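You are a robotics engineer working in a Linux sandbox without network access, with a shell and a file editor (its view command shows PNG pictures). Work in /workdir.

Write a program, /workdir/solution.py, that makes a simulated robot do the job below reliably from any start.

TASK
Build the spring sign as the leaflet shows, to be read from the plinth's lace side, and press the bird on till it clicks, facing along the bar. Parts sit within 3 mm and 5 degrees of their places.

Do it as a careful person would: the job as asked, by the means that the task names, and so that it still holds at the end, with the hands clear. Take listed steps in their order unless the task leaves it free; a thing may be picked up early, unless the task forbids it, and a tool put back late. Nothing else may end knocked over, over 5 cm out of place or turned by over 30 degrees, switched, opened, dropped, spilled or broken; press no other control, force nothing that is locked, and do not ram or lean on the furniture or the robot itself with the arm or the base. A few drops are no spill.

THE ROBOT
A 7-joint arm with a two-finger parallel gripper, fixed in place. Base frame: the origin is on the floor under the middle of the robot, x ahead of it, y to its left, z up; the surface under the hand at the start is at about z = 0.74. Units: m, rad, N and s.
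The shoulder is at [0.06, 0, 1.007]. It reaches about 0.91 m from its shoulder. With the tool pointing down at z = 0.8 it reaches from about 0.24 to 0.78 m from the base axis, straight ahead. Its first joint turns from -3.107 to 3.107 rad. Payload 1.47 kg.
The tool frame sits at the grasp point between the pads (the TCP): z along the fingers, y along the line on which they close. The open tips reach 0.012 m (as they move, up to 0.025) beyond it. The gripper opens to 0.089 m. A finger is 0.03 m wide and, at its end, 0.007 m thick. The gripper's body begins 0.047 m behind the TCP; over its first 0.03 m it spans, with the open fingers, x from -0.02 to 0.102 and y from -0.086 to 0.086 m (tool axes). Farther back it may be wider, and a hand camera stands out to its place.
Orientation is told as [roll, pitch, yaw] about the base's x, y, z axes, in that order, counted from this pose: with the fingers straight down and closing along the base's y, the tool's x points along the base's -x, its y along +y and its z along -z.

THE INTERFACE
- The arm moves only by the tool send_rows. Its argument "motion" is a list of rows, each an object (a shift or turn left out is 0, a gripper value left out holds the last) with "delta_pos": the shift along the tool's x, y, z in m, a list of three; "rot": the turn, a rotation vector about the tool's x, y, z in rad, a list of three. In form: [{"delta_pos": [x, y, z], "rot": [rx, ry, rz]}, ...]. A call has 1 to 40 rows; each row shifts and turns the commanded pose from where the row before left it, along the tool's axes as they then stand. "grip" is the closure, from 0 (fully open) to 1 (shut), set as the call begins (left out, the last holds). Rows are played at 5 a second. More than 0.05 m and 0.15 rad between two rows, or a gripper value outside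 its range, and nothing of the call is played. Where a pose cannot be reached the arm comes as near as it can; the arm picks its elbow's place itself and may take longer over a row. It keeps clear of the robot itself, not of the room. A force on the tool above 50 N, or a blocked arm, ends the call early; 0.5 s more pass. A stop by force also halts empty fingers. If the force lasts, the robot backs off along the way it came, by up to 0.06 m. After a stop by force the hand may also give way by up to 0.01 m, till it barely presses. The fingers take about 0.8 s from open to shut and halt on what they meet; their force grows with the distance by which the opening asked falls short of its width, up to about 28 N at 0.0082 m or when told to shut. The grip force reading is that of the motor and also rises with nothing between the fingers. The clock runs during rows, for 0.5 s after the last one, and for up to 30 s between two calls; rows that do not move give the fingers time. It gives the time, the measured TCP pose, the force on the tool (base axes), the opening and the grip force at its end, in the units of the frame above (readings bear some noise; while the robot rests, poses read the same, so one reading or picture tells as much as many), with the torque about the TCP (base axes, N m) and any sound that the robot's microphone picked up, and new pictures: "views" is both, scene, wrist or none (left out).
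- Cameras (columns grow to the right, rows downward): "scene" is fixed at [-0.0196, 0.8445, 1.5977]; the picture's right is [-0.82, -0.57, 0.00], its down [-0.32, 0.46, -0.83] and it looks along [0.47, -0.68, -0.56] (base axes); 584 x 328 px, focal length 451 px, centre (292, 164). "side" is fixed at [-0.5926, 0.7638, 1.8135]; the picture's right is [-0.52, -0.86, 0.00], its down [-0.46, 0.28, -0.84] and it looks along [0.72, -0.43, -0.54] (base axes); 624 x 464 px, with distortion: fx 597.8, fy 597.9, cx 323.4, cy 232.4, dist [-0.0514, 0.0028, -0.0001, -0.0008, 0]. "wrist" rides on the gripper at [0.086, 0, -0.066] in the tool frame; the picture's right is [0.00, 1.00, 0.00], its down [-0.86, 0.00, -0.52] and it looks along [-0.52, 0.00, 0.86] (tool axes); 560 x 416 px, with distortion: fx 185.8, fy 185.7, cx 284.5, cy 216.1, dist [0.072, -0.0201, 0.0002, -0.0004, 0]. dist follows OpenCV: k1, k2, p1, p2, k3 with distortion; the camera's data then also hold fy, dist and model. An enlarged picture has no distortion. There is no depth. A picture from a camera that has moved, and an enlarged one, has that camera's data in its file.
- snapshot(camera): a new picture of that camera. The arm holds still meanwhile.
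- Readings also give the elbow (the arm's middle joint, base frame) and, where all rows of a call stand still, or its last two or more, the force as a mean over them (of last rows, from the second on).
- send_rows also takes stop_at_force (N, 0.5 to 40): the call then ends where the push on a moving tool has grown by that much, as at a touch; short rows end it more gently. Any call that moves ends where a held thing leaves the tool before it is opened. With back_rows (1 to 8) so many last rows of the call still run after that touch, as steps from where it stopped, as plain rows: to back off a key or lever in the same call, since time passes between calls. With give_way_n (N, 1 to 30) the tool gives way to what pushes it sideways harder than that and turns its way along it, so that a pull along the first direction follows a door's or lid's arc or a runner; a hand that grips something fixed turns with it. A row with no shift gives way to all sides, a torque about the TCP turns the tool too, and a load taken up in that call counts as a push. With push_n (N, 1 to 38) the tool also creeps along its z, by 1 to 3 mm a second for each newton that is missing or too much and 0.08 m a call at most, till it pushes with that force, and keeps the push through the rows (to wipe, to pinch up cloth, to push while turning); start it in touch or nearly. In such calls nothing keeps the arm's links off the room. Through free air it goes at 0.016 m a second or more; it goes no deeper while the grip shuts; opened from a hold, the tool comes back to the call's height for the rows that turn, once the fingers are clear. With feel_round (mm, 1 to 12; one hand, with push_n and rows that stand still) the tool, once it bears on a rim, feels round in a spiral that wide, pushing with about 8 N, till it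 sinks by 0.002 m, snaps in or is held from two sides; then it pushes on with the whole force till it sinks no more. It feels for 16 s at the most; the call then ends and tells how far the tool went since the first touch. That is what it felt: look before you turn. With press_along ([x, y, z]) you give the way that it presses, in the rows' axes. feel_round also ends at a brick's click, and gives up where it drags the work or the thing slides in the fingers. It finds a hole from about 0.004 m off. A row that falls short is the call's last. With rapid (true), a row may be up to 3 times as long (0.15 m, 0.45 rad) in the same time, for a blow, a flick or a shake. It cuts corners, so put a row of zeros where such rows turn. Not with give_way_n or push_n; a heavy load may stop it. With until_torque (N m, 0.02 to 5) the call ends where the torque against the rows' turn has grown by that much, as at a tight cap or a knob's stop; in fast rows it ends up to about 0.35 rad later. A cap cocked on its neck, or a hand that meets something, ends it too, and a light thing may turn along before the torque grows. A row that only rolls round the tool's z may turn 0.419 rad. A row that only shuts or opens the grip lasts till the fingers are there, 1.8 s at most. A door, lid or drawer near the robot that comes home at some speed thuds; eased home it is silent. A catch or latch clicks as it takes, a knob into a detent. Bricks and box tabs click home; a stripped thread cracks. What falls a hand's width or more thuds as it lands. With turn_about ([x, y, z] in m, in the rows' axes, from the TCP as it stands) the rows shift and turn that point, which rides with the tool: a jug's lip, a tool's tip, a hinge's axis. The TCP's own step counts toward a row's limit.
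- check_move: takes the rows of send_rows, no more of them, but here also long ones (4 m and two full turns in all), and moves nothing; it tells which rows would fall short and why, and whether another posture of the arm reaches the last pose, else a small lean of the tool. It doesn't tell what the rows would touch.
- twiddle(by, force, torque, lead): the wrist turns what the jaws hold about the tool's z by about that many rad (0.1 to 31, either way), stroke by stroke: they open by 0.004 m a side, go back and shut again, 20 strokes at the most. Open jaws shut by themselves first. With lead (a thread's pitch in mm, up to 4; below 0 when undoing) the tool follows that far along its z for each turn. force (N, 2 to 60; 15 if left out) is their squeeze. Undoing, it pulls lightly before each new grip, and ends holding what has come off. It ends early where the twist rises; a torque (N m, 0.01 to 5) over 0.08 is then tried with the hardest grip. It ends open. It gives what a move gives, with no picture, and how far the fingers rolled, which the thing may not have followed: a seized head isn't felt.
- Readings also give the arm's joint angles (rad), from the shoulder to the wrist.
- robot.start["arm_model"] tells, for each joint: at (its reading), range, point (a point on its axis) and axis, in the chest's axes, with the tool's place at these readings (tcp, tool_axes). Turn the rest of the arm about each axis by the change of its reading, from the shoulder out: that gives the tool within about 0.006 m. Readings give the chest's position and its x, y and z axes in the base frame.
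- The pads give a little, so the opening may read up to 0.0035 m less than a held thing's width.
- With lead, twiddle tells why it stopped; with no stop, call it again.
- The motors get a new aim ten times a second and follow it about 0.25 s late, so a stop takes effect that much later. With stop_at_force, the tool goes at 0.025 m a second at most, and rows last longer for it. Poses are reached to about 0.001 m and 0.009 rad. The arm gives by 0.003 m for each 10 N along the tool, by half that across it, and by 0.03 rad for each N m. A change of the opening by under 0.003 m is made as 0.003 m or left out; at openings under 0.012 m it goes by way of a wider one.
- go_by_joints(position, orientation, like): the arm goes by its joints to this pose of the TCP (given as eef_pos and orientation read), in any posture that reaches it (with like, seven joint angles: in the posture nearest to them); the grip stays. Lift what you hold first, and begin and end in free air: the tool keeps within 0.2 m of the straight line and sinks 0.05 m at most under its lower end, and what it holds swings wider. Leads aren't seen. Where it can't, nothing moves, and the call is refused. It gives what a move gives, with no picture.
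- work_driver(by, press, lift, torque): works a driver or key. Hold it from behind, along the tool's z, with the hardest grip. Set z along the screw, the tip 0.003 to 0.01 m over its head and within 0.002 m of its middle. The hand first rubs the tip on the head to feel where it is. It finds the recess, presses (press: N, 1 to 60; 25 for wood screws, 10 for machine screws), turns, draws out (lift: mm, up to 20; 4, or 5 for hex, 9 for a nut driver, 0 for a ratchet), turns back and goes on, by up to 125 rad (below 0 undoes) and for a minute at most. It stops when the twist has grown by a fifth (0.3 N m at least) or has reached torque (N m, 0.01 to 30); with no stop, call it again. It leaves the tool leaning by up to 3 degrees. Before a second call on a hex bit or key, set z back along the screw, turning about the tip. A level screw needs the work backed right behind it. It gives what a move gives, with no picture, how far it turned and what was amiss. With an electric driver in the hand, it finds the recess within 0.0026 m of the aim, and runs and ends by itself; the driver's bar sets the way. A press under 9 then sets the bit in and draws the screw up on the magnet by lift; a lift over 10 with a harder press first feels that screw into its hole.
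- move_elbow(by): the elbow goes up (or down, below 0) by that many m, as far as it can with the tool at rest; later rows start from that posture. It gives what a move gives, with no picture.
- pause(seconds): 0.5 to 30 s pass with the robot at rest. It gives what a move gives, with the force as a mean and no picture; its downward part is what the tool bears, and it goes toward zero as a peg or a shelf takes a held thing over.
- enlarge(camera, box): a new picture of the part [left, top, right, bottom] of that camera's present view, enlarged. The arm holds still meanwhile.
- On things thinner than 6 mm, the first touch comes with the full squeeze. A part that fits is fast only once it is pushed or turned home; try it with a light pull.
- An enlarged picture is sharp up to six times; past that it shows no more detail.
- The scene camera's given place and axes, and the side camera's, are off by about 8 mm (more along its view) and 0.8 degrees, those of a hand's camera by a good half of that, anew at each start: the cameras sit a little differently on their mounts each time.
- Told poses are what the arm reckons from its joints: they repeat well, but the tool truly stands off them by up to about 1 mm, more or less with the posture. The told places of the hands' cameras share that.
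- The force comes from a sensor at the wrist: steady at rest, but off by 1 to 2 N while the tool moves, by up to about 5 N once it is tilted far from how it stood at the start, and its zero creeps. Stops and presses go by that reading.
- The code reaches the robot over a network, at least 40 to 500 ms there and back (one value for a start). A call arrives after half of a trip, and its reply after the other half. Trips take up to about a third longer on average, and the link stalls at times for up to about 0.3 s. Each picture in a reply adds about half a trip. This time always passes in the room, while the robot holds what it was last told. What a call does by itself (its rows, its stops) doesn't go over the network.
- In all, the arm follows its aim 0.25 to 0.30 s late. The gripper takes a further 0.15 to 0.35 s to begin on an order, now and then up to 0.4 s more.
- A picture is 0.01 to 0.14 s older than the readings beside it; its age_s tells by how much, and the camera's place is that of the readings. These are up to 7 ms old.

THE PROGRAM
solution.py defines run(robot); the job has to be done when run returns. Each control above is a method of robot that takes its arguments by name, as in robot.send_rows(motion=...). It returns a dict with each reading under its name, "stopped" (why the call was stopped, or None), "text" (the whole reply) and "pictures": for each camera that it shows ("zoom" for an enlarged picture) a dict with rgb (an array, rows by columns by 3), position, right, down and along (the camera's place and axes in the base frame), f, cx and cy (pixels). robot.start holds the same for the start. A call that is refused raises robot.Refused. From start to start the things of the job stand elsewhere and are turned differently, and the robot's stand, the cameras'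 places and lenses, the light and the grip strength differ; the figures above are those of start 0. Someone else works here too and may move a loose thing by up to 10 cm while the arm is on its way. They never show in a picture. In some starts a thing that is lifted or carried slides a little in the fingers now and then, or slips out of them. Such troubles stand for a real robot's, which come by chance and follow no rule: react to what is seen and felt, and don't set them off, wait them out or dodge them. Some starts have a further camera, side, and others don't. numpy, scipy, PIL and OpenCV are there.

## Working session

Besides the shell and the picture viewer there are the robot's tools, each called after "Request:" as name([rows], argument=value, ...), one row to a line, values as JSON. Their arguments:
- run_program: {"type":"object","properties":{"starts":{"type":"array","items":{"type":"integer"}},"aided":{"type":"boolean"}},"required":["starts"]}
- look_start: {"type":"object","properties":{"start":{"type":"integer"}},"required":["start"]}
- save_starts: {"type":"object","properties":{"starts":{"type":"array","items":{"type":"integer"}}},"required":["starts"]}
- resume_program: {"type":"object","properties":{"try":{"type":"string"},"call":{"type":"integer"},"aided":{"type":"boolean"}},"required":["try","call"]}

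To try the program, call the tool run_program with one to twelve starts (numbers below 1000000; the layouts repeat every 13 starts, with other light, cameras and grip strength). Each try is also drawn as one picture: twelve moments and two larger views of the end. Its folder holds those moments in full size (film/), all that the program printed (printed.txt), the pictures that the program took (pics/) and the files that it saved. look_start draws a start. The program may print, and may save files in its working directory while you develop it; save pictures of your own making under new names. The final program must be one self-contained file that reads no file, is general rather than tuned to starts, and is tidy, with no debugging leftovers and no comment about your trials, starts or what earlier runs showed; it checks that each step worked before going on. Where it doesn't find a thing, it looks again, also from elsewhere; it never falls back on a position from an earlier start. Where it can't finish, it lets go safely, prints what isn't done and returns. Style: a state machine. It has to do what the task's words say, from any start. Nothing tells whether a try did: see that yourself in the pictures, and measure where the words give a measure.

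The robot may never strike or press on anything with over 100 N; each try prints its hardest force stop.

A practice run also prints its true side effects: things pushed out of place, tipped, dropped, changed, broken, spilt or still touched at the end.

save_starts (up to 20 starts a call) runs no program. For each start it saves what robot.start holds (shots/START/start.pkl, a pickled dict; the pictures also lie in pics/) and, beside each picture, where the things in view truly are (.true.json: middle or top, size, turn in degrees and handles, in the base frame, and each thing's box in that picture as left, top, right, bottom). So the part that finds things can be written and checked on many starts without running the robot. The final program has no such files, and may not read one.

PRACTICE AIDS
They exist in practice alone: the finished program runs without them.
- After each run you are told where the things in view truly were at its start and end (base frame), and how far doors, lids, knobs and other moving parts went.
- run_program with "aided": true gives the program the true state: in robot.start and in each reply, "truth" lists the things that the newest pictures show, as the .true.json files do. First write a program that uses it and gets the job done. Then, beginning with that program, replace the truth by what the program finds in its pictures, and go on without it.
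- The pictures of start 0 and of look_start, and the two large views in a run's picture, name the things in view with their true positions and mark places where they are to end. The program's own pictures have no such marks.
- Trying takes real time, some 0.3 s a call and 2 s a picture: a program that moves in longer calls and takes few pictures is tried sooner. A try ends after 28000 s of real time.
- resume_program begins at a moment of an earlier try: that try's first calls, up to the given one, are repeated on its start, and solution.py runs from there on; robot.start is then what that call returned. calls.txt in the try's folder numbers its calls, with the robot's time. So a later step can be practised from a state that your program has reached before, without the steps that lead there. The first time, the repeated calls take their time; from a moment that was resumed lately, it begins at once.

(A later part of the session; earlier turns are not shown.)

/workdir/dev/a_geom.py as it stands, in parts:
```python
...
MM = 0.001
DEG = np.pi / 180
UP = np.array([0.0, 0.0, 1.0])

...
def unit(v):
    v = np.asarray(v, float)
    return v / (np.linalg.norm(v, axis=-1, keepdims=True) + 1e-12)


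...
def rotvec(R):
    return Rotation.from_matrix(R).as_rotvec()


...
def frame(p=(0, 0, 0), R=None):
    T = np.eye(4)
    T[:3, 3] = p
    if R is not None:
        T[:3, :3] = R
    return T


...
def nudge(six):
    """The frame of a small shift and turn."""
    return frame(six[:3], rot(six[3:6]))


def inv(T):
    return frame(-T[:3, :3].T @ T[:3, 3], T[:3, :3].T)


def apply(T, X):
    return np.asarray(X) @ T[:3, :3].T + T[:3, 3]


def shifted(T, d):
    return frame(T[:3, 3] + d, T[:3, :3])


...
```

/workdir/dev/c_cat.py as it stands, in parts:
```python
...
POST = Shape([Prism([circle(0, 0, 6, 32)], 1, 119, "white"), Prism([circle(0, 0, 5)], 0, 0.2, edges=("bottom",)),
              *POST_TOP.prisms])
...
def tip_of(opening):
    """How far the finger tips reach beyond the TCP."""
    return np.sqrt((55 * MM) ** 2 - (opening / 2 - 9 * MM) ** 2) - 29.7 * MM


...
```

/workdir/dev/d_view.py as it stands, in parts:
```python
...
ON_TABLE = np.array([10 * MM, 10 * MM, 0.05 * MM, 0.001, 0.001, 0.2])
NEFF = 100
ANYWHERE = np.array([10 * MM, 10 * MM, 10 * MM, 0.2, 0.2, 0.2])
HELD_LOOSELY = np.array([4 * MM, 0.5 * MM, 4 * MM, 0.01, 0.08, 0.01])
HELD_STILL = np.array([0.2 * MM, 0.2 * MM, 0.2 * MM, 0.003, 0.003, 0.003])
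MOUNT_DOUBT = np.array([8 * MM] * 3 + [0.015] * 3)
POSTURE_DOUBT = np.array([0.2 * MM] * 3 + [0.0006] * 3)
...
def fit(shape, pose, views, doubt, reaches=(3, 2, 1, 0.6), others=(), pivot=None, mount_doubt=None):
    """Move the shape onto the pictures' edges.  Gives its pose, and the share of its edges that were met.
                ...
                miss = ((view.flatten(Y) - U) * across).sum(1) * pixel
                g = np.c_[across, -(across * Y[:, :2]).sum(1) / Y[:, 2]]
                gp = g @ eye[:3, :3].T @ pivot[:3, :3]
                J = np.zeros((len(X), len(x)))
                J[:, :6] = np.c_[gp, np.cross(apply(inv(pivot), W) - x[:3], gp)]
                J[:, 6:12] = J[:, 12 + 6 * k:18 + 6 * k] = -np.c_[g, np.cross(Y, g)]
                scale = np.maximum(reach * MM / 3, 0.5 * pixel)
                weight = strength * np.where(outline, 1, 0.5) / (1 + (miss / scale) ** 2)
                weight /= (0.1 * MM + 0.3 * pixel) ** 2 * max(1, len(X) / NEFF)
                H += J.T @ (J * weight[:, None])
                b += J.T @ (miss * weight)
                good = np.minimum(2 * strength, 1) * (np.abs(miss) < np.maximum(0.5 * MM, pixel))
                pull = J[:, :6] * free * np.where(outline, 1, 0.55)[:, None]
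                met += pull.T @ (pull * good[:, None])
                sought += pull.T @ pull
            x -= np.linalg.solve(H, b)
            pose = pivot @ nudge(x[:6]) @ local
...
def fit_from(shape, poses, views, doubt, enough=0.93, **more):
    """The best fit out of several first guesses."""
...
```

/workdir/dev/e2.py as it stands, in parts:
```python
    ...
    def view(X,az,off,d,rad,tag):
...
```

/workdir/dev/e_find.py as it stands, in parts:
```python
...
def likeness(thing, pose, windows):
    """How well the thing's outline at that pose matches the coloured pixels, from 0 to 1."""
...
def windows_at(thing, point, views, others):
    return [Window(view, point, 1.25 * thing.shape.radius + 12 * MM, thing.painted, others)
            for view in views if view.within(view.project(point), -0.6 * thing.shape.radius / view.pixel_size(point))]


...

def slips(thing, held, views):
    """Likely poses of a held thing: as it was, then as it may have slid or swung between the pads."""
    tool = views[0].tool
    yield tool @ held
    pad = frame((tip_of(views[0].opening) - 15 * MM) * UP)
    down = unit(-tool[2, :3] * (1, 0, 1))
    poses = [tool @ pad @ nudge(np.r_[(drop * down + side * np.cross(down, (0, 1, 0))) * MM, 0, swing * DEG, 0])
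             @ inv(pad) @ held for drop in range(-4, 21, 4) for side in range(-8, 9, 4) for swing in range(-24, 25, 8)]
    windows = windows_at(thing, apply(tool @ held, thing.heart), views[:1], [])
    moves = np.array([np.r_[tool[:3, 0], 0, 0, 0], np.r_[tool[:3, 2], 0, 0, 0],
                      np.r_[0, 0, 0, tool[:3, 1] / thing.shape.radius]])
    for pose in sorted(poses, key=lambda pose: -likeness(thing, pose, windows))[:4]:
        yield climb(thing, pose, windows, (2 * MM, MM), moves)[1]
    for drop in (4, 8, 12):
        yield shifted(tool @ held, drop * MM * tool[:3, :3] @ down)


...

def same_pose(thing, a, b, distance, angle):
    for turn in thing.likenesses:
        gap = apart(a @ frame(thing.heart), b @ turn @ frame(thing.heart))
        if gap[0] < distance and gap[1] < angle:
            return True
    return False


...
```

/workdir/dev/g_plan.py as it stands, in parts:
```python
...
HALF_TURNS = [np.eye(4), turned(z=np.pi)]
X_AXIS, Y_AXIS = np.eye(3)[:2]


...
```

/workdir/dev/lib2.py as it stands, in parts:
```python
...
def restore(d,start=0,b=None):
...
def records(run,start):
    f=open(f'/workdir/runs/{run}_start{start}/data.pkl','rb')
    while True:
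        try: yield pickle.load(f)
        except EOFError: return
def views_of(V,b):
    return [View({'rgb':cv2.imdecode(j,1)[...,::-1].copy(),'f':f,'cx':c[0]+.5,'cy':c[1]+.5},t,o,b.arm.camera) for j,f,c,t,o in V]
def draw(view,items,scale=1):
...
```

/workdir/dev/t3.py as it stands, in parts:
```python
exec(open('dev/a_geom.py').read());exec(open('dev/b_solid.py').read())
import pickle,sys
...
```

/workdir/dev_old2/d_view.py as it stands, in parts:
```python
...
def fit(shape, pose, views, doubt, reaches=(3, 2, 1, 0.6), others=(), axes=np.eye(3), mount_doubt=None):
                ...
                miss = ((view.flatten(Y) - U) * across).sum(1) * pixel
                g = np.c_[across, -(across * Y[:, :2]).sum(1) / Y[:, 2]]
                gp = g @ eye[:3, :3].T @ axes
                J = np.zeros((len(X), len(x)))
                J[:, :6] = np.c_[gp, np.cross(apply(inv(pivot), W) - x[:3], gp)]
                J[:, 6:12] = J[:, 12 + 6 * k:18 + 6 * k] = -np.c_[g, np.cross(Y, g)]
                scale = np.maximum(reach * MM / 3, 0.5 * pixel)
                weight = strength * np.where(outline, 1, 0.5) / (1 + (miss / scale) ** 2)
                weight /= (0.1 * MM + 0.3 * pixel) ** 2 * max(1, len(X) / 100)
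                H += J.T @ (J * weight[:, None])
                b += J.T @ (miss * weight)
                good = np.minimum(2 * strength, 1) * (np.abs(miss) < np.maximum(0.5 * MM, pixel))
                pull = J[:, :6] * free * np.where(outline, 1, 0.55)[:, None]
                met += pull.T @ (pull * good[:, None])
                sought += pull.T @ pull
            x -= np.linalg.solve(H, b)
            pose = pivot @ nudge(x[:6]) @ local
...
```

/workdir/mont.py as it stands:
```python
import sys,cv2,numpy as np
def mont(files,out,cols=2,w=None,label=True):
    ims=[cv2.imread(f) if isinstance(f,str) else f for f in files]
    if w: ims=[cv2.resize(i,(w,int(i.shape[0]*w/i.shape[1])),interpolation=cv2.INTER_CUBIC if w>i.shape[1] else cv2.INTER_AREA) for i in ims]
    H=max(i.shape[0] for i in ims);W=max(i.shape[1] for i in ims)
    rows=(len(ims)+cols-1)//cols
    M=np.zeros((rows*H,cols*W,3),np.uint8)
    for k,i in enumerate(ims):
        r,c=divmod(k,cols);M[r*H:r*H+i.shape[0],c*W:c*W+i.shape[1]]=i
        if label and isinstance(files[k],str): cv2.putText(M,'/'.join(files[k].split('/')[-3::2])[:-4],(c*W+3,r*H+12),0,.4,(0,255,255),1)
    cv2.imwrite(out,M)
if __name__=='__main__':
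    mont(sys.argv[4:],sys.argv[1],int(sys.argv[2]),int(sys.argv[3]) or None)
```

```bash
cd /workdir && python3 - <<'E'
s=open('dev/d_view.py').read()
s=s.replace("max(1, len(X) / NEFF)","max(1, len(X) / 100)").replace("NEFF = 100\n","")
s=s.replace('''HELD_LOOSELY = np.array([4 * MM, 0.5 * MM, 4 * MM, 0.01, 0.08, 0.01])
HELD_STILL = np.array([0.2 * MM, 0.2 * MM, 0.2 * MM, 0.003, 0.003, 0.003])
''','''HANGING = np.array([0.15 * MM, 0.2 * MM, 4 * MM, 0.005, 0.05, 0.005])
SHOVED = np.array([3 * MM, 0.2 * MM, 4 * MM, 0.005, 0.05, 0.005])
''')
open('dev/d_view.py','w').write(s)
s=open('dev/e_find.py').read()
a=s.index('def slips(');b=s.index('def same_pose')
s=s[:a]+'''def slips(thing, pose, pad, view, sides):
    """The likeliest poses of a held thing that has slid down, or aside by one of the sides, and swung."""
    swings = np.arange(-4, 5) * 4 * MM / max(thing.shape.radius, 40 * MM)
    poses = [pad @ nudge(np.array([side * MM, 0, -drop * MM, 0, swing, 0])) @ inv(pad) @ pose
             for drop in range(-6, 22, 3) for side in sides for swing in swings]
    windows = windows_at(thing, apply(pose, thing.heart), [view], [])
    yield from sorted(poses, key=lambda pose: -likeness(thing, pose, windows))[:5]
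    yield from (shifted(pose, -drop * MM * pad[:3, 2]) for drop in (3, 6, 9, 12, -3))


def fit_held(thing, held, views):
    """A held thing's pose, and its support.  A hold that gives lets it slide down and swing about the pads."""
    tool = views[0].tool
    up = unit(tool[2, :3] * (1, 0, 1))
    pad = tool @ frame((tip_of(views[0].opening) - 15 * MM) * UP, np.c_[np.cross(Y_AXIS, up), Y_AXIS, up])
    best = fit(thing.shape, tool @ held, views, HANGING, pivot=pad)
    for enough, doubt, sides in ((0.9, HANGING, [0]), (0.65, SHOVED, range(-8, 9, 4))):
        if best[1] < enough:
            slid = fit_from(thing.shape, slips(thing, tool @ held, pad, views[0], sides), views, doubt, pivot=pad)
            best = slid if slid[1] > best[1] + 0.05 else best
    return best


'''+s[b:]
open('dev/e_find.py','w').write(s)
s=open('dev/g_plan.py').read()
s=s.replace("X_AXIS, Y_AXIS = np.eye(3)[:2]\n","")
open('dev/g_plan.py','w').write(s)
s=open('dev/a_geom.py').read()
s=s.replace("UP = np.array([0.0, 0.0, 1.0])","X_AXIS, Y_AXIS, UP = np.eye(3)")
open('dev/a_geom.py','w').write(s)
E
cat > dev/t16.py <<'E'
exec(open('/workdir/dev/lib2.py').read())
def pad_of(view):
    tool=view.tool
    up=unit(tool[2,:3]*(1,0,1))
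    return tool@frame((tip_of(view.opening)-15*MM)*UP,np.c_[np.cross(Y_AXIS,up),Y_AXIS,up])
run=sys.argv[2];starts=[int(x) for x in sys.argv[3].split(',')]
for s in starts:
  for r in records(run,s):
    if r[0]!='hold': continue
    b=restore(r[4],s)
    if not any(k in b.part.name for k in sys.argv[1].split(',')): continue
    V=views_of(r[2],b);pad=pad_of(V[0]);prior=V[0].tool@r[3]
    t=time.time();p0,su=fit_held(b.part,r[3],V);t=time.time()-t
    d=inv(pad)@p0@inv(prior)@pad
    out=['%.2f (%4.1f %4.1f %4.1f|%4.1f) %.1fs'%(su,*(d[:3,3]*1e3),rotvec(d[:3,:3])[1]/DEG,t)]
    for drop,sw in((3.5,0),(7,2),(13,-6)):
        if b.part is b.bar: sw/=3
        pr=pad@inv(nudge(np.array([0,0,-drop*MM,0,sw*DEG,0])))@inv(pad)@p0
        p,su=fit_held(b.part,inv(V[0].tool)@pr,V)
        d=inv(pad)@p@inv(p0)@pad
        out.append('%.2f (%4.1f %4.1f|%4.1f)'%(su,d[0,3]*1e3,d[2,3]*1e3,rotvec(d[:3,:3])[1]/DEG))
    print(s,r[1],b.part.name[:5],' | '.join(out))
E
OMP_NUM_THREADS=1 python3 dev/t16.py post,bar,bird 016 8,3,1
```

```text
8 42 left  0.94 ( 0.1  0.2 -0.5| 0.2) 0.0s | 0.94 ( 0.1 -0.1| 0.0) | 0.94 (-0.1  0.0|-0.0) | 0.87 ( 1.5 -2.0| 7.2)
8 45 left  0.83 ( 0.1  0.3 -0.5| 0.1) 0.3s | 0.84 (-0.5 -9.5|-2.3) | 0.82 (-2.1 -8.2|-2.9) | 0.82 (-1.5 -6.2|-2.2)
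8 73 right 0.91 ( 0.1  0.2 -2.2|-0.1) 0.0s | 0.92 ( 0.1 -0.0| 0.0) | 0.92 (-0.1  0.1|-0.1) | 0.92 (-0.3  0.3|-0.1)
8 77 right 0.95 (-0.0 -0.0 -1.1|-0.2) 0.0s | 0.95 (-0.0  0.0|-0.0) | 0.95 (-0.2  0.2|-0.1) | 0.86 ( 1.5 -1.3| 5.9)
8 85 right 0.95 (-0.0 -0.0 -0.5|-0.6) 0.0s | 0.94 (-0.0  0.0|-0.0) | 0.95 (-0.2  0.2|-0.1) | 0.87 ( 1.5 -1.4| 5.9)
8 96 right 0.95 (-0.0 -0.0  0.4|-1.2) 0.0s | 0.95 (-0.0 -0.0|-0.0) | 0.95 (-0.2  0.2|-0.1) | 0.81 ( 1.5 -1.7| 6.3)
8 104 right 0.94 ( 0.0  0.0  1.5| 1.6) 0.0s | 0.94 ( 0.0 -0.0| 0.0) | 0.94 (-0.2  0.1|-0.1) | 0.88 ( 4.6 -3.8| 1.8)
8 133 bar 0.77 ( 0.0  0.3 -1.8|-0.0) 0.3s | 0.77 ( 0.0 -0.0|-0.0) | 0.74 ( 0.0 -0.0|-0.0) | 0.77 (-0.1  0.0| 0.0)
8 136 bar 0.73 ( 0.0 -0.0 -0.0|-0.1) 0.3s | 0.73 ( 0.0  0.0|-0.0) | 0.72 ( 0.0  0.0|-0.0) | 0.73 (-0.1  0.0| 0.0)
8 168 bird 0.96 ( 0.4  1.2 -0.7| 0.6) 0.0s | 0.96 ( 0.2 -0.1| 0.0) | 0.97 ( 0.8 -0.8| 0.1) | 0.96 ( 0.7 -0.7|-0.0)
8 171 bird 0.88 ( 0.0 -0.1 -0.1| 0.1) 0.2s | 0.87 ( 0.0  0.0|-0.0) | 0.89 (-0.2  0.2|-0.1) | 0.87 ( 0.5 -0.6| 0.0)
8 217 bird 0.97 (-0.4  0.2 -0.6| 1.1) 0.0s | 0.98 (-0.3  0.1|-1.0) | 0.98 (-0.4  0.2|-1.4) | 0.96 (-0.2  0.3|-1.1)
8 220 bird 0.98 ( 0.2 -0.0 -0.4|-1.0) 0.0s | 0.98 ( 0.1  0.0| 0.1) | 0.98 ( 0.4 -0.0| 0.1) | 0.98 ( 1.1  0.0| 0.4)
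8 260 bird 0.99 (-0.0  0.2 -0.9|-0.7) 0.0s | 0.99 (-0.0  0.0|-0.0) | 0.99 (-0.2  0.3|-0.2) | 0.99 ( 0.0 -0.0| 0.0)
8 262 bird 0.94 ( 0.1  0.1 -0.1|-0.6) 0.0s | 0.94 ( 0.3 -0.3| 0.1) | 0.94 ( 0.4 -0.4| 0.1) | 0.94 ( 0.1 -0.1|-0.0)
3 45 left  0.90 ( 0.1 -0.1 -0.1| 0.0) 0.0s | 0.91 ( 0.1 -0.2| 0.1) | 0.89 (-0.1 -0.0|-0.0) | 0.84 ( 1.6 -2.6| 6.1)
3 49 left  0.93 ( 0.2 -0.1 -0.5| 0.1) 0.0s | 0.96 ( 0.2 -0.2| 0.1) | 0.94 ( 0.0 -0.0| 0.0) | 0.83 (-1.6 -8.3|-2.3)
3 77 right 0.96 ( 0.1  0.2 -0.3|-0.1) 0.0s | 0.96 ( 0.1 -0.0| 0.0) | 0.96 (-0.1  0.1|-0.1) | 0.54 (-0.1  4.3| 1.4)
3 81 right 0.87 ( 0.1  0.1 -0.2| 0.0) 0.3s | 0.87 ( 0.1 -0.0| 0.0) | 0.87 (-0.1  0.1|-0.1) | 0.54 ( 1.2 12.1| 4.9)
3 108 bar 0.89 ( 0.1  0.3  0.1| 0.2) 0.3s | 0.88 ( 0.0  0.0|-0.0) | 0.87 ( 0.0  0.0|-0.0) | 0.88 ( 0.9 -0.2|-0.1)
3 111 bar 0.86 ( 0.0  0.1  0.0| 0.0) 0.3s | 0.86 ( 0.0  0.0|-0.0) | 0.86 (-0.1 -0.0| 0.0) | 0.86 ( 0.3 -0.1|-0.0)
3 124 bar 0.85 ( 0.0  0.1  0.1| 0.3) 0.3s | 0.86 ( 0.0  0.0| 0.0) | 0.86 ( 0.1 -0.1|-0.0) | 0.85 ( 0.5 -0.1|-0.0)
3 162 bird 1.00 (-0.3  0.7 -0.2| 0.5) 0.0s | 1.00 (-0.2  0.0|-0.5) | 1.00 (-0.2  0.0|-0.6) | 1.00 (-0.1 -0.0|-0.3)
3 164 bird 0.96 ( 0.1  0.0 -0.0|-0.2) 0.0s | 0.96 ( 0.0  0.0| 0.1) | 0.95 ( 0.3  0.1| 0.3) | 0.94 ( 1.1  0.4| 1.7)
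3 183 bird 0.95 ( 0.3  0.0  0.5| 0.4) 0.1s | 0.94 ( 0.2 -0.2|-0.0) | 0.88 ( 0.0 -0.0|-0.1) | 0.94 ( 0.3 -0.3|-0.0)
3 186 bird 0.99 ( 0.2 -0.0 -0.1|-0.0) 0.0s | 0.99 ( 0.1 -0.2| 0.0) | 0.99 ( 0.4 -0.5| 0.1) | 0.71 (11.6  4.4|23.6)
1 42 left  0.90 ( 0.1 -0.0  0.0|-0.3) 0.0s | 0.90 ( 0.1 -0.0| 0.0) | 0.90 (-0.1  0.1|-0.1) | 0.70 (-1.6 -7.3|-2.9)
1 46 left  0.93 ( 0.2  0.4 -0.2|-0.1) 0.0s | 0.95 ( 0.2 -0.1| 0.1) | 0.95 (-0.0  0.0| 0.0) | 0.82 ( 1.0  7.1| 2.4)
1 71 right 0.93 ( 0.1  0.0 -0.2|-0.4) 0.0s | 0.93 ( 0.1 -0.1| 0.0) | 0.93 (-0.1  0.1|-0.0) | 0.55 ( 1.0  6.7| 2.4)
1 74 right 0.84 ( 0.1  0.0  0.1|-0.2) 0.3s | 0.84 ( 0.1 -0.1| 0.0) | 0.83 (-0.1  0.1|-0.0) | 0.80 (-1.5 -5.0|-2.2)
1 97 bar 0.88 ( 0.0  0.4 -0.3| 0.2) 0.3s | 0.89 ( 0.0 -0.0| 0.0) | 0.89 ( 0.0 -0.0| 0.0) | 0.89 ( 0.5 -0.2|-0.1)
1 100 bar 0.90 ( 0.0  0.1 -0.2| 0.1) 0.3s | 0.90 ( 0.0 -0.0|-0.0) | 0.88 ( 0.0  0.0|-0.0) | 0.89 (-0.3  0.1| 0.0)
1 112 bar 0.87 ( 0.0  0.0 -0.1|-0.0) 0.3s | 0.87 ( 0.0  0.0|-0.0) | 0.85 ( 0.0  0.0|-0.0) | 0.88 (-0.4  0.1| 0.0)
1 143 bird 0.97 ( 0.2 -0.5  0.7| 0.8) 0.0s | 0.98 ( 0.2 -0.1|-0.1) | 0.97 ( 0.0 -0.0|-0.0) | 0.98 ( 0.2 -0.2|-0.1)
1 145 bird 0.99 ( 0.0  0.1  0.0| 0.1) 0.0s | 0.99 ( 0.0 -0.0|-0.0) | 0.99 ( 0.3 -0.2|-0.1) | 0.99 ( 0.9 -0.8|-0.5)
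1 170 bird 0.98 (-0.2  0.5 -0.2| 0.9) 0.0s | 0.98 (-0.1 -0.0|-0.2) | 0.99 (-0.1  0.0|-0.4) | 0.98 (-0.0 -0.1|-0.0)
1 174 bird 0.95 ( 0.1  0.1 -0.0|-0.4) 0.0s | 0.96 ( 0.1  0.0| 0.0) | 0.97 ( 0.9  0.5| 2.1) | 0.97 ( 1.2  0.4| 1.8)
1 212 bird 0.82 ( 0.0 -0.3 -1.8|-4.9) 0.2s | 0.96 ( 0.5  2.1| 4.9) | 0.97 ( 0.6  2.0| 4.9) | 0.97 ( 1.2  1.3| 5.0)
1 214 bird 0.96 ( 0.1  0.1 -5.2|-0.0) 0.0s | 0.98 ( 0.3 -0.4| 0.1) | 0.98 ( 0.4 -0.4| 0.2) | 0.98 ( 0.1 -0.1| 0.0)
```

```bash
cd /workdir && cat > dev/t17.py <<'E'
exec(open('/workdir/dev/lib2.py').read())
def pad_of(view):
    tool=view.tool
    up=unit(tool[2,:3]*(1,0,1))
    return tool@frame((tip_of(view.opening)-15*MM)*UP,np.c_[np.cross(Y_AXIS,up),Y_AXIS,up])
ims=[]
for s,c,drop,sw in((8,42,13,-6),(8,45,3.5,0),(8,77,13,-6),(1,74,13,-6)):
    r=next(r for r in records('016',s) if r[0]=='hold' and r[1]==c)
    b=restore(r[4],s);V=views_of(r[2],b);pad=pad_of(V[0])
    p0,su=fit_held(b.part,r[3],V)
    pr=pad@inv(nudge(np.array([0,0,-drop*MM,0,sw*DEG,0])))@inv(pad)@p0
    p,su=fit_held(b.part,inv(V[0].tool)@pr,V)
    ims+=[draw(v,[(POST,p)]) for v in V]
mont(ims,'v/a.png',4,480)
E
OMP_NUM_THREADS=1 python3 dev/t17.py
```

```text
(no output)
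```

View /workdir/v/a.png

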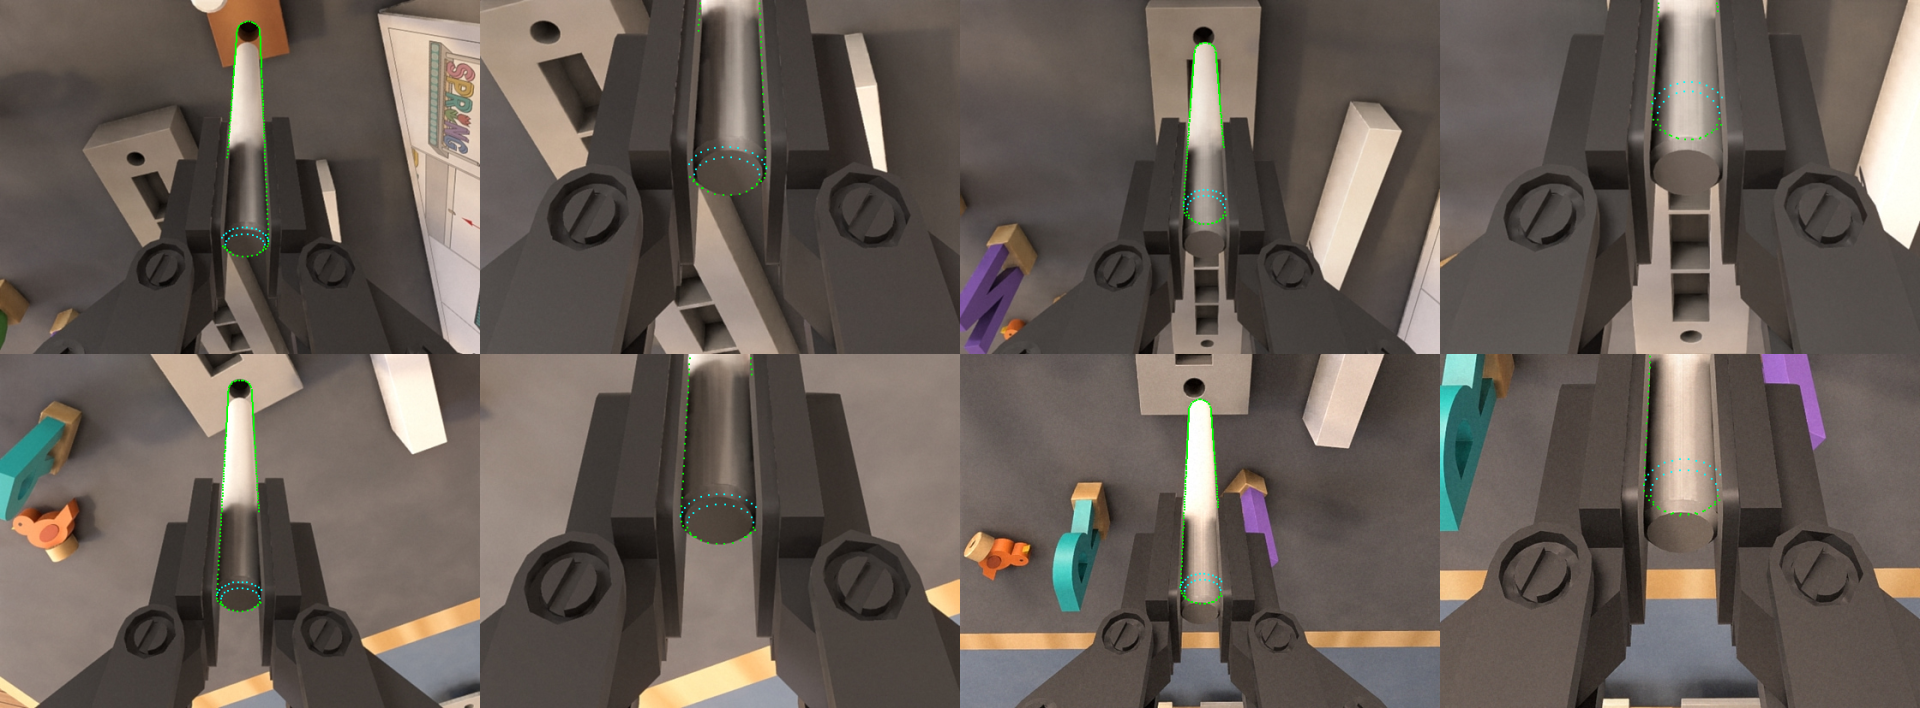

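```bash
cd /workdir && python3 - <<'E'
def sub(path,a,b,cnt=1):
    s=open(path).read()
    assert a in s,(path,a[:60])
    open(path,'w').write(s.replace(a,b,cnt))
def between(path,a,b,new):
    s=open(path).read();i=s.index(a);j=s.index(b,i) if b else len(s)
    open(path,'w').write(s[:i]+new+s[j:])
open('dev/ed.py','w').write('''def sub(path,a,b,cnt=1):
    s=open(path).read()
    assert a in s,(path,a[:60])
    open(path,'w').write(s.replace(a,b,cnt))
def between(path,a,b,new):
    s=open(path).read();i=s.index(a);j=s.index(b,i) if b else len(s)
    open(path,'w').write(s[:i]+new+s[j:])
''')
between('dev/e_find.py','def slips(','def same_pose','''def slips(thing, pose, pad, view, sides):
    """The likeliest poses of a held thing that has slid down and swung, and gone aside by one of the sides."""
    swings = np.arange(-5, 6) * 3 * MM / max(thing.shape.radius, 40 * MM)
    poses = [pad @ nudge(np.array([side * MM, 0, -drop * MM, 0, swing, 0])) @ inv(pad) @ pose
             for drop in range(-6, 22, 3) for side in sides for swing in swings]
    windows = windows_at(thing, apply(pose, thing.heart), [view], [])
    return sorted(poses, key=lambda pose: -likeness(thing, pose, windows))[:8]


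def fit_held(thing, held, views):
    """A held thing's pose, and its support.  The further it has moved in the fingers, the clearer that must show."""
    tool, pose = views[0].tool, views[0].tool @ held
    up = unit(tool[2, :3] * (1, 0, 1))
    pad = tool @ frame((tip_of(views[0].opening) - 15 * MM) * UP, np.c_[np.cross(Y_AXIS, up), Y_AXIS, up])

    def better(best, margin, guesses, doubt):
        trial = fit_from(thing.shape, guesses, views, doubt, reaches=(1.5, 1.2, 0.8, 0.6), pivot=pad)
        return trial if trial[1] > best[1] + margin else best

    best = better((pose, 0.0), 0, [pose], HANGING)
    if best[1] < 0.92:
        best = better(best, 0.04, [shifted(pose, -drop * MM * pad[:3, 2]) for drop in (2, -2, *range(4, 19, 2))], HANGING)
    if best[1] < 0.8:
        best = better(best, 0.08, slips(thing, pose, pad, views[0], [0]), HANGING)
    if best[1] < 0.65:
        best = better(best, 0.08, slips(thing, pose, pad, views[0], range(-8, 9, 4)), SHOVED)
    return best


''')
sub('dev/t16.py','((3.5,0),(7,2),(13,-6))','((3.5,0),(7,0.7),(5,-2),(13,-6))')
E
OMP_NUM_THREADS=1 python3 dev/t16.py post,bar,bird 016 8,3,1
```

```text
8 42 left  0.94 ( 0.1  0.2 -0.5| 0.2) 0.0s | 0.94 ( 0.1 -0.0| 0.0) | 0.95 ( 0.0 -0.1| 0.0) | 0.96 ( 0.3 -0.3| 0.1) | 0.96 ( 1.6 -1.3| 0.6)
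8 45 left  0.82 ( 0.1  0.0 -0.6| 0.1) 0.2s | 0.84 ( 0.1 -0.1| 0.0) | 0.84 ( 0.1 -0.0| 0.0) | 0.84 ( 0.3 -0.3| 0.1) | 0.84 ( 1.8 -1.4| 0.6)
8 73 right 0.92 ( 0.2  0.2 -2.2|-0.1) 0.2s | 0.94 ( 0.1 -0.0| 0.0) | 0.93 ( 0.0  0.0|-0.0) | 0.69 ( 0.1  4.2| 0.9) | 0.84 ( 1.5 -2.0| 6.6)
8 77 right 0.95 (-0.0 -0.0 -1.0|-0.2) 0.0s | 0.95 (-0.0  0.0|-0.0) | 0.95 (-0.1  0.1|-0.0) | 0.82 ( 0.2 -0.2| 1.3) | 0.86 ( 1.5 -1.4| 5.9)
8 85 right 0.94 (-0.0 -0.0 -0.5|-0.6) 0.0s | 0.95 (-0.0  0.0|-0.0) | 0.95 (-0.1  0.1|-0.0) | 0.94 ( 0.2 -0.1| 0.1) | 0.87 ( 1.5 -1.5| 5.9)
8 96 right 0.95 (-0.0 -0.0  0.4|-1.2) 0.0s | 0.95 (-0.0 -0.0|-0.0) | 0.95 (-0.1  0.1|-0.0) | 0.95 ( 0.2 -0.2| 0.1) | 0.81 ( 1.5 -1.7| 6.3)
8 104 right 0.94 ( 0.0  0.0  1.5| 1.6) 0.0s | 0.94 ( 0.0 -0.0| 0.0) | 0.94 (-0.0  0.0| 0.0) | 0.70 ( 0.2 -9.0| 1.8) | 0.91 ( 1.6 -1.3| 0.6)
8 133 bar 0.76 ( 0.0  0.3 -1.8|-0.0) 0.5s | 0.77 ( 0.0 -0.0|-0.0) | 0.77 ( 0.0 -0.0|-0.0) | 0.78 ( 0.1 -0.0|-0.0) | 0.77 ( 0.3 -0.1|-0.1)
8 136 bar 0.73 ( 0.0 -0.0 -0.0|-0.1) 0.5s | 0.73 ( 0.0  0.0|-0.0) | 0.73 ( 0.0  0.0|-0.0) | 0.73 ( 0.1 -0.0|-0.0) | 0.73 ( 0.4 -0.1|-0.1)
8 168 bird 0.96 ( 0.4  1.2 -0.7| 0.7) 0.0s | 0.96 ( 0.2 -0.1| 0.0) | 0.96 ( 0.1 -0.1| 0.0) | 0.96 ( 0.2 -0.2| 0.0) | 0.96 ( 0.7 -0.7|-0.0)
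8 171 bird 0.88 ( 0.0 -0.1 -0.1| 0.1) 0.2s | 0.87 ( 0.0 -0.0| 0.0) | 0.88 (-0.0  0.0|-0.0) | 0.88 ( 0.0 -0.0| 0.0) | 0.87 ( 0.5 -0.6| 0.0)
8 217 bird 0.97 (-0.4  0.2 -0.6| 1.1) 0.0s | 0.98 (-0.3  0.1|-1.0) | 0.98 (-0.4  0.1|-1.3) | 0.98 (-0.3  0.1|-1.0) | 0.97 ( 0.1  0.1| 0.2)
8 220 bird 0.98 ( 0.2 -0.0 -0.4|-1.0) 0.0s | 0.98 ( 0.1 -0.0|-0.0) | 0.98 ( 0.1 -0.0|-0.0) | 0.96 ( 0.2 -0.0| 0.0) | 0.98 ( 0.9  0.0| 0.3)
8 260 bird 0.99 (-0.0  0.2 -0.8|-0.7) 0.0s | 0.99 (-0.0  0.0|-0.0) | 0.99 (-0.1  0.1|-0.1) | 0.99 ( 0.1 -0.1| 0.0) | 0.98 ( 0.9 -0.7| 0.0)
8 262 bird 0.94 ( 0.1  0.1 -0.1|-0.6) 0.0s | 0.94 ( 0.1 -0.1|-0.0) | 0.95 ( 0.0 -0.0|-0.0) | 0.94 ( 0.2 -0.2| 0.1) | 0.93 ( 1.0 -0.9| 0.2)
3 45 left  0.92 ( 0.1 -0.1 -0.1| 0.0) 0.0s | 0.92 ( 0.1 -0.1| 0.1) | 0.93 ( 0.0 -0.0| 0.0) | 0.74 (-1.4 -11.7|-2.9) | 0.85 ( 1.5 -2.8| 5.9)
3 49 left  0.96 ( 0.2 -0.1 -0.5| 0.1) 0.0s | 0.97 ( 0.2 -0.2| 0.1) | 0.96 ( 0.1 -0.2| 0.0) | 0.98 ( 0.3 -0.3| 0.1) | 0.99 ( 1.6 -1.5| 0.6)
3 77 right 0.96 ( 0.1  0.2 -0.3|-0.1) 0.0s | 0.96 ( 0.1 -0.0| 0.0) | 0.96 ( 0.0  0.0| 0.0) | 0.96 ( 0.3 -0.1| 0.1) | 0.96 ( 1.5 -0.5| 0.6)
3 81 right 0.87 ( 0.1  0.1 -0.2| 0.0) 0.2s | 0.87 ( 0.1 -0.0| 0.0) | 0.87 ( 0.0  0.0| 0.0) | 0.52 ( 0.2 -0.2| 2.3) | 0.57 ( 1.1 10.7| 4.5)
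3 108 bar 0.88 ( 0.1  0.3  0.1| 0.2) 0.3s | 0.87 ( 0.0 -0.0|-0.0) | 0.87 ( 0.0  0.0|-0.0) | 0.88 ( 0.1 -0.0|-0.0) | 0.88 ( 0.3 -0.1|-0.0)
3 111 bar 0.87 ( 0.0  0.1  0.0| 0.0) 0.3s | 0.86 ( 0.0  0.0| 0.0) | 0.87 ( 0.0  0.0| 0.0) | 0.86 ( 0.0  0.0|-0.0) | 0.86 ( 0.3 -0.1|-0.0)
3 124 bar 0.85 ( 0.0  0.1  0.1| 0.3) 0.3s | 0.86 ( 0.0  0.0| 0.0) | 0.86 ( 0.0  0.0|-0.0) | 0.86 ( 0.0 -0.0|-0.0) | 0.85 ( 0.3 -0.1|-0.0)
3 162 bird 1.00 (-0.3  0.7 -0.2| 0.5) 0.0s | 1.00 (-0.2  0.0|-0.4) | 1.00 (-0.2  0.0|-0.5) | 1.00 (-0.2  0.0|-0.5) | 0.99 ( 0.4  0.1| 1.1)
3 164 bird 0.97 ( 0.1  0.0 -0.0|-0.2) 0.0s | 0.97 ( 0.0  0.0| 0.0) | 0.97 (-0.0 -0.0|-0.0) | 0.96 ( 0.1  0.1| 0.4) | 0.95 ( 1.0  0.0| 0.5)
3 183 bird 0.94 ( 0.3  0.0  0.5| 0.3) 0.0s | 0.94 ( 0.2 -0.2| 0.0) | 0.94 ( 0.2 -0.2| 0.0) | 0.94 ( 0.3 -0.4| 0.1) | 0.96 ( 1.1 -1.2| 0.0)
3 186 bird 0.99 ( 0.1 -0.0 -0.1|-0.0) 0.0s | 0.99 ( 0.1 -0.2| 0.0) | 0.99 ( 0.1 -0.1| 0.0) | 0.99 ( 0.2 -0.3| 0.1) | 0.99 ( 1.0 -1.1| 0.0)
1 42 left  0.91 ( 0.1 -0.0  0.0|-0.3) 0.3s | 0.91 ( 0.1 -0.1| 0.0) | 0.90 ( 0.0 -0.0| 0.0) | 0.75 ( 0.2  5.9| 1.7) | 0.64 ( 1.3 -4.9| 7.3)
1 46 left  0.97 ( 0.1  0.1 -0.0|-0.1) 0.0s | 0.96 ( 0.2 -0.2| 0.1) | 0.94 ( 0.1 -0.1| 0.0) | 0.73 ( 0.3  4.9| 1.4) | 0.83 ( 1.5 -1.8| 6.8)
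1 71 right 0.93 ( 0.1  0.0 -0.2|-0.4) 0.0s | 0.93 ( 0.1 -0.1| 0.0) | 0.93 ( 0.0 -0.0| 0.0) | 0.52 ( 0.2  5.0| 1.4) | 0.60 ( 1.6 -1.4| 2.4)
1 74 right 0.84 ( 0.1  0.0  0.1|-0.2) 0.3s | 0.85 ( 0.1 -0.1| 0.0) | 0.83 ( 0.0  0.0| 0.0) | 0.85 ( 0.3 -0.2| 0.1) | 0.80 (-2.3 -6.4|-3.0)
1 97 bar 0.89 ( 0.0  0.4 -0.3| 0.2) 0.3s | 0.89 ( 0.0 -0.0| 0.0) | 0.89 ( 0.0 -0.0| 0.0) | 0.89 ( 0.0 -0.0| 0.0) | 0.90 ( 0.3 -0.1|-0.0)
1 100 bar 0.90 ( 0.0  0.1 -0.2| 0.1) 0.3s | 0.90 ( 0.0 -0.0|-0.0) | 0.90 ( 0.0 -0.0|-0.0) | 0.90 ( 0.1 -0.0|-0.0) | 0.90 ( 0.3 -0.1|-0.0)
1 112 bar 0.87 ( 0.0  0.0 -0.1|-0.0) 0.3s | 0.88 ( 0.0  0.0|-0.0) | 0.89 (-0.0  0.0| 0.0) | 0.88 ( 0.0  0.0|-0.0) | 0.89 ( 0.5 -0.1|-0.0)
1 143 bird 0.97 ( 0.2 -0.5  0.7| 0.8) 0.0s | 0.98 ( 0.2 -0.1|-0.1) | 0.98 ( 0.1 -0.1|-0.0) | 0.98 ( 0.2 -0.2|-0.1) | 0.99 ( 0.9 -0.8|-0.5)
1 145 bird 0.99 ( 0.0  0.1  0.0| 0.1) 0.0s | 0.99 ( 0.0 -0.0|-0.0) | 0.99 (-0.0  0.0| 0.0) | 0.99 ( 0.1 -0.0|-0.0) | 0.99 ( 0.8 -0.7|-0.4)
1 170 bird 0.98 (-0.2  0.5 -0.1| 0.6) 0.0s | 0.99 (-0.1  0.0|-0.4) | 0.98 (-0.1 -0.1|-0.1) | 0.98 (-0.1  0.1|-0.4) | 0.98 ( 0.1  0.2| 0.2)
1 174 bird 0.94 ( 0.1  0.1 -0.0|-0.3) 0.0s | 0.94 ( 0.1 -0.0|-0.0) | 0.95 ( 0.0 -0.0|-0.0) | 0.97 ( 0.1  0.0| 0.1) | 0.98 ( 1.0  0.4| 1.8)
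1 212 bird 0.81 ( 0.2 -0.3 -1.8|-4.7) 0.2s | 0.81 (-0.0 -0.1|-0.3) | 0.81 (-0.1 -0.0|-0.3) | 0.85 ( 0.4  2.1| 4.5) | 0.97 ( 1.2  1.3| 4.7)
1 214 bird 0.96 ( 0.1  0.1 -5.1|-0.1) 0.1s | 0.98 ( 0.1 -0.1| 0.0) | 0.96 ( 0.0 -0.0| 0.0) | 0.98 ( 0.2 -0.2| 0.1) | 0.98 ( 1.0 -1.0| 0.2)
```

```bash
cd /workdir && cat > dev/t17.py <<'E'
exec(open('/workdir/dev/lib2.py').read())
ims=[]
for s,c in((1,212),(1,214),(8,262)):
    r=next(r for r in records('016',s) if r[0]=='hold' and r[1]==c)
    b=restore(r[4],s);V=views_of(r[2],b)
    p0,su=fit_held(b.part,r[3],V)
    ims+=[draw(V[0],[(b.part.shape,V[0].tool@r[3])],2),draw(V[0],[(b.part.shape,p0)],2)]
mont([i[100:750,250:870] for i in ims],'v/a.png',4,470)
E
OMP_NUM_THREADS=1 python3 dev/t17.py
```

```text
(no output)
```

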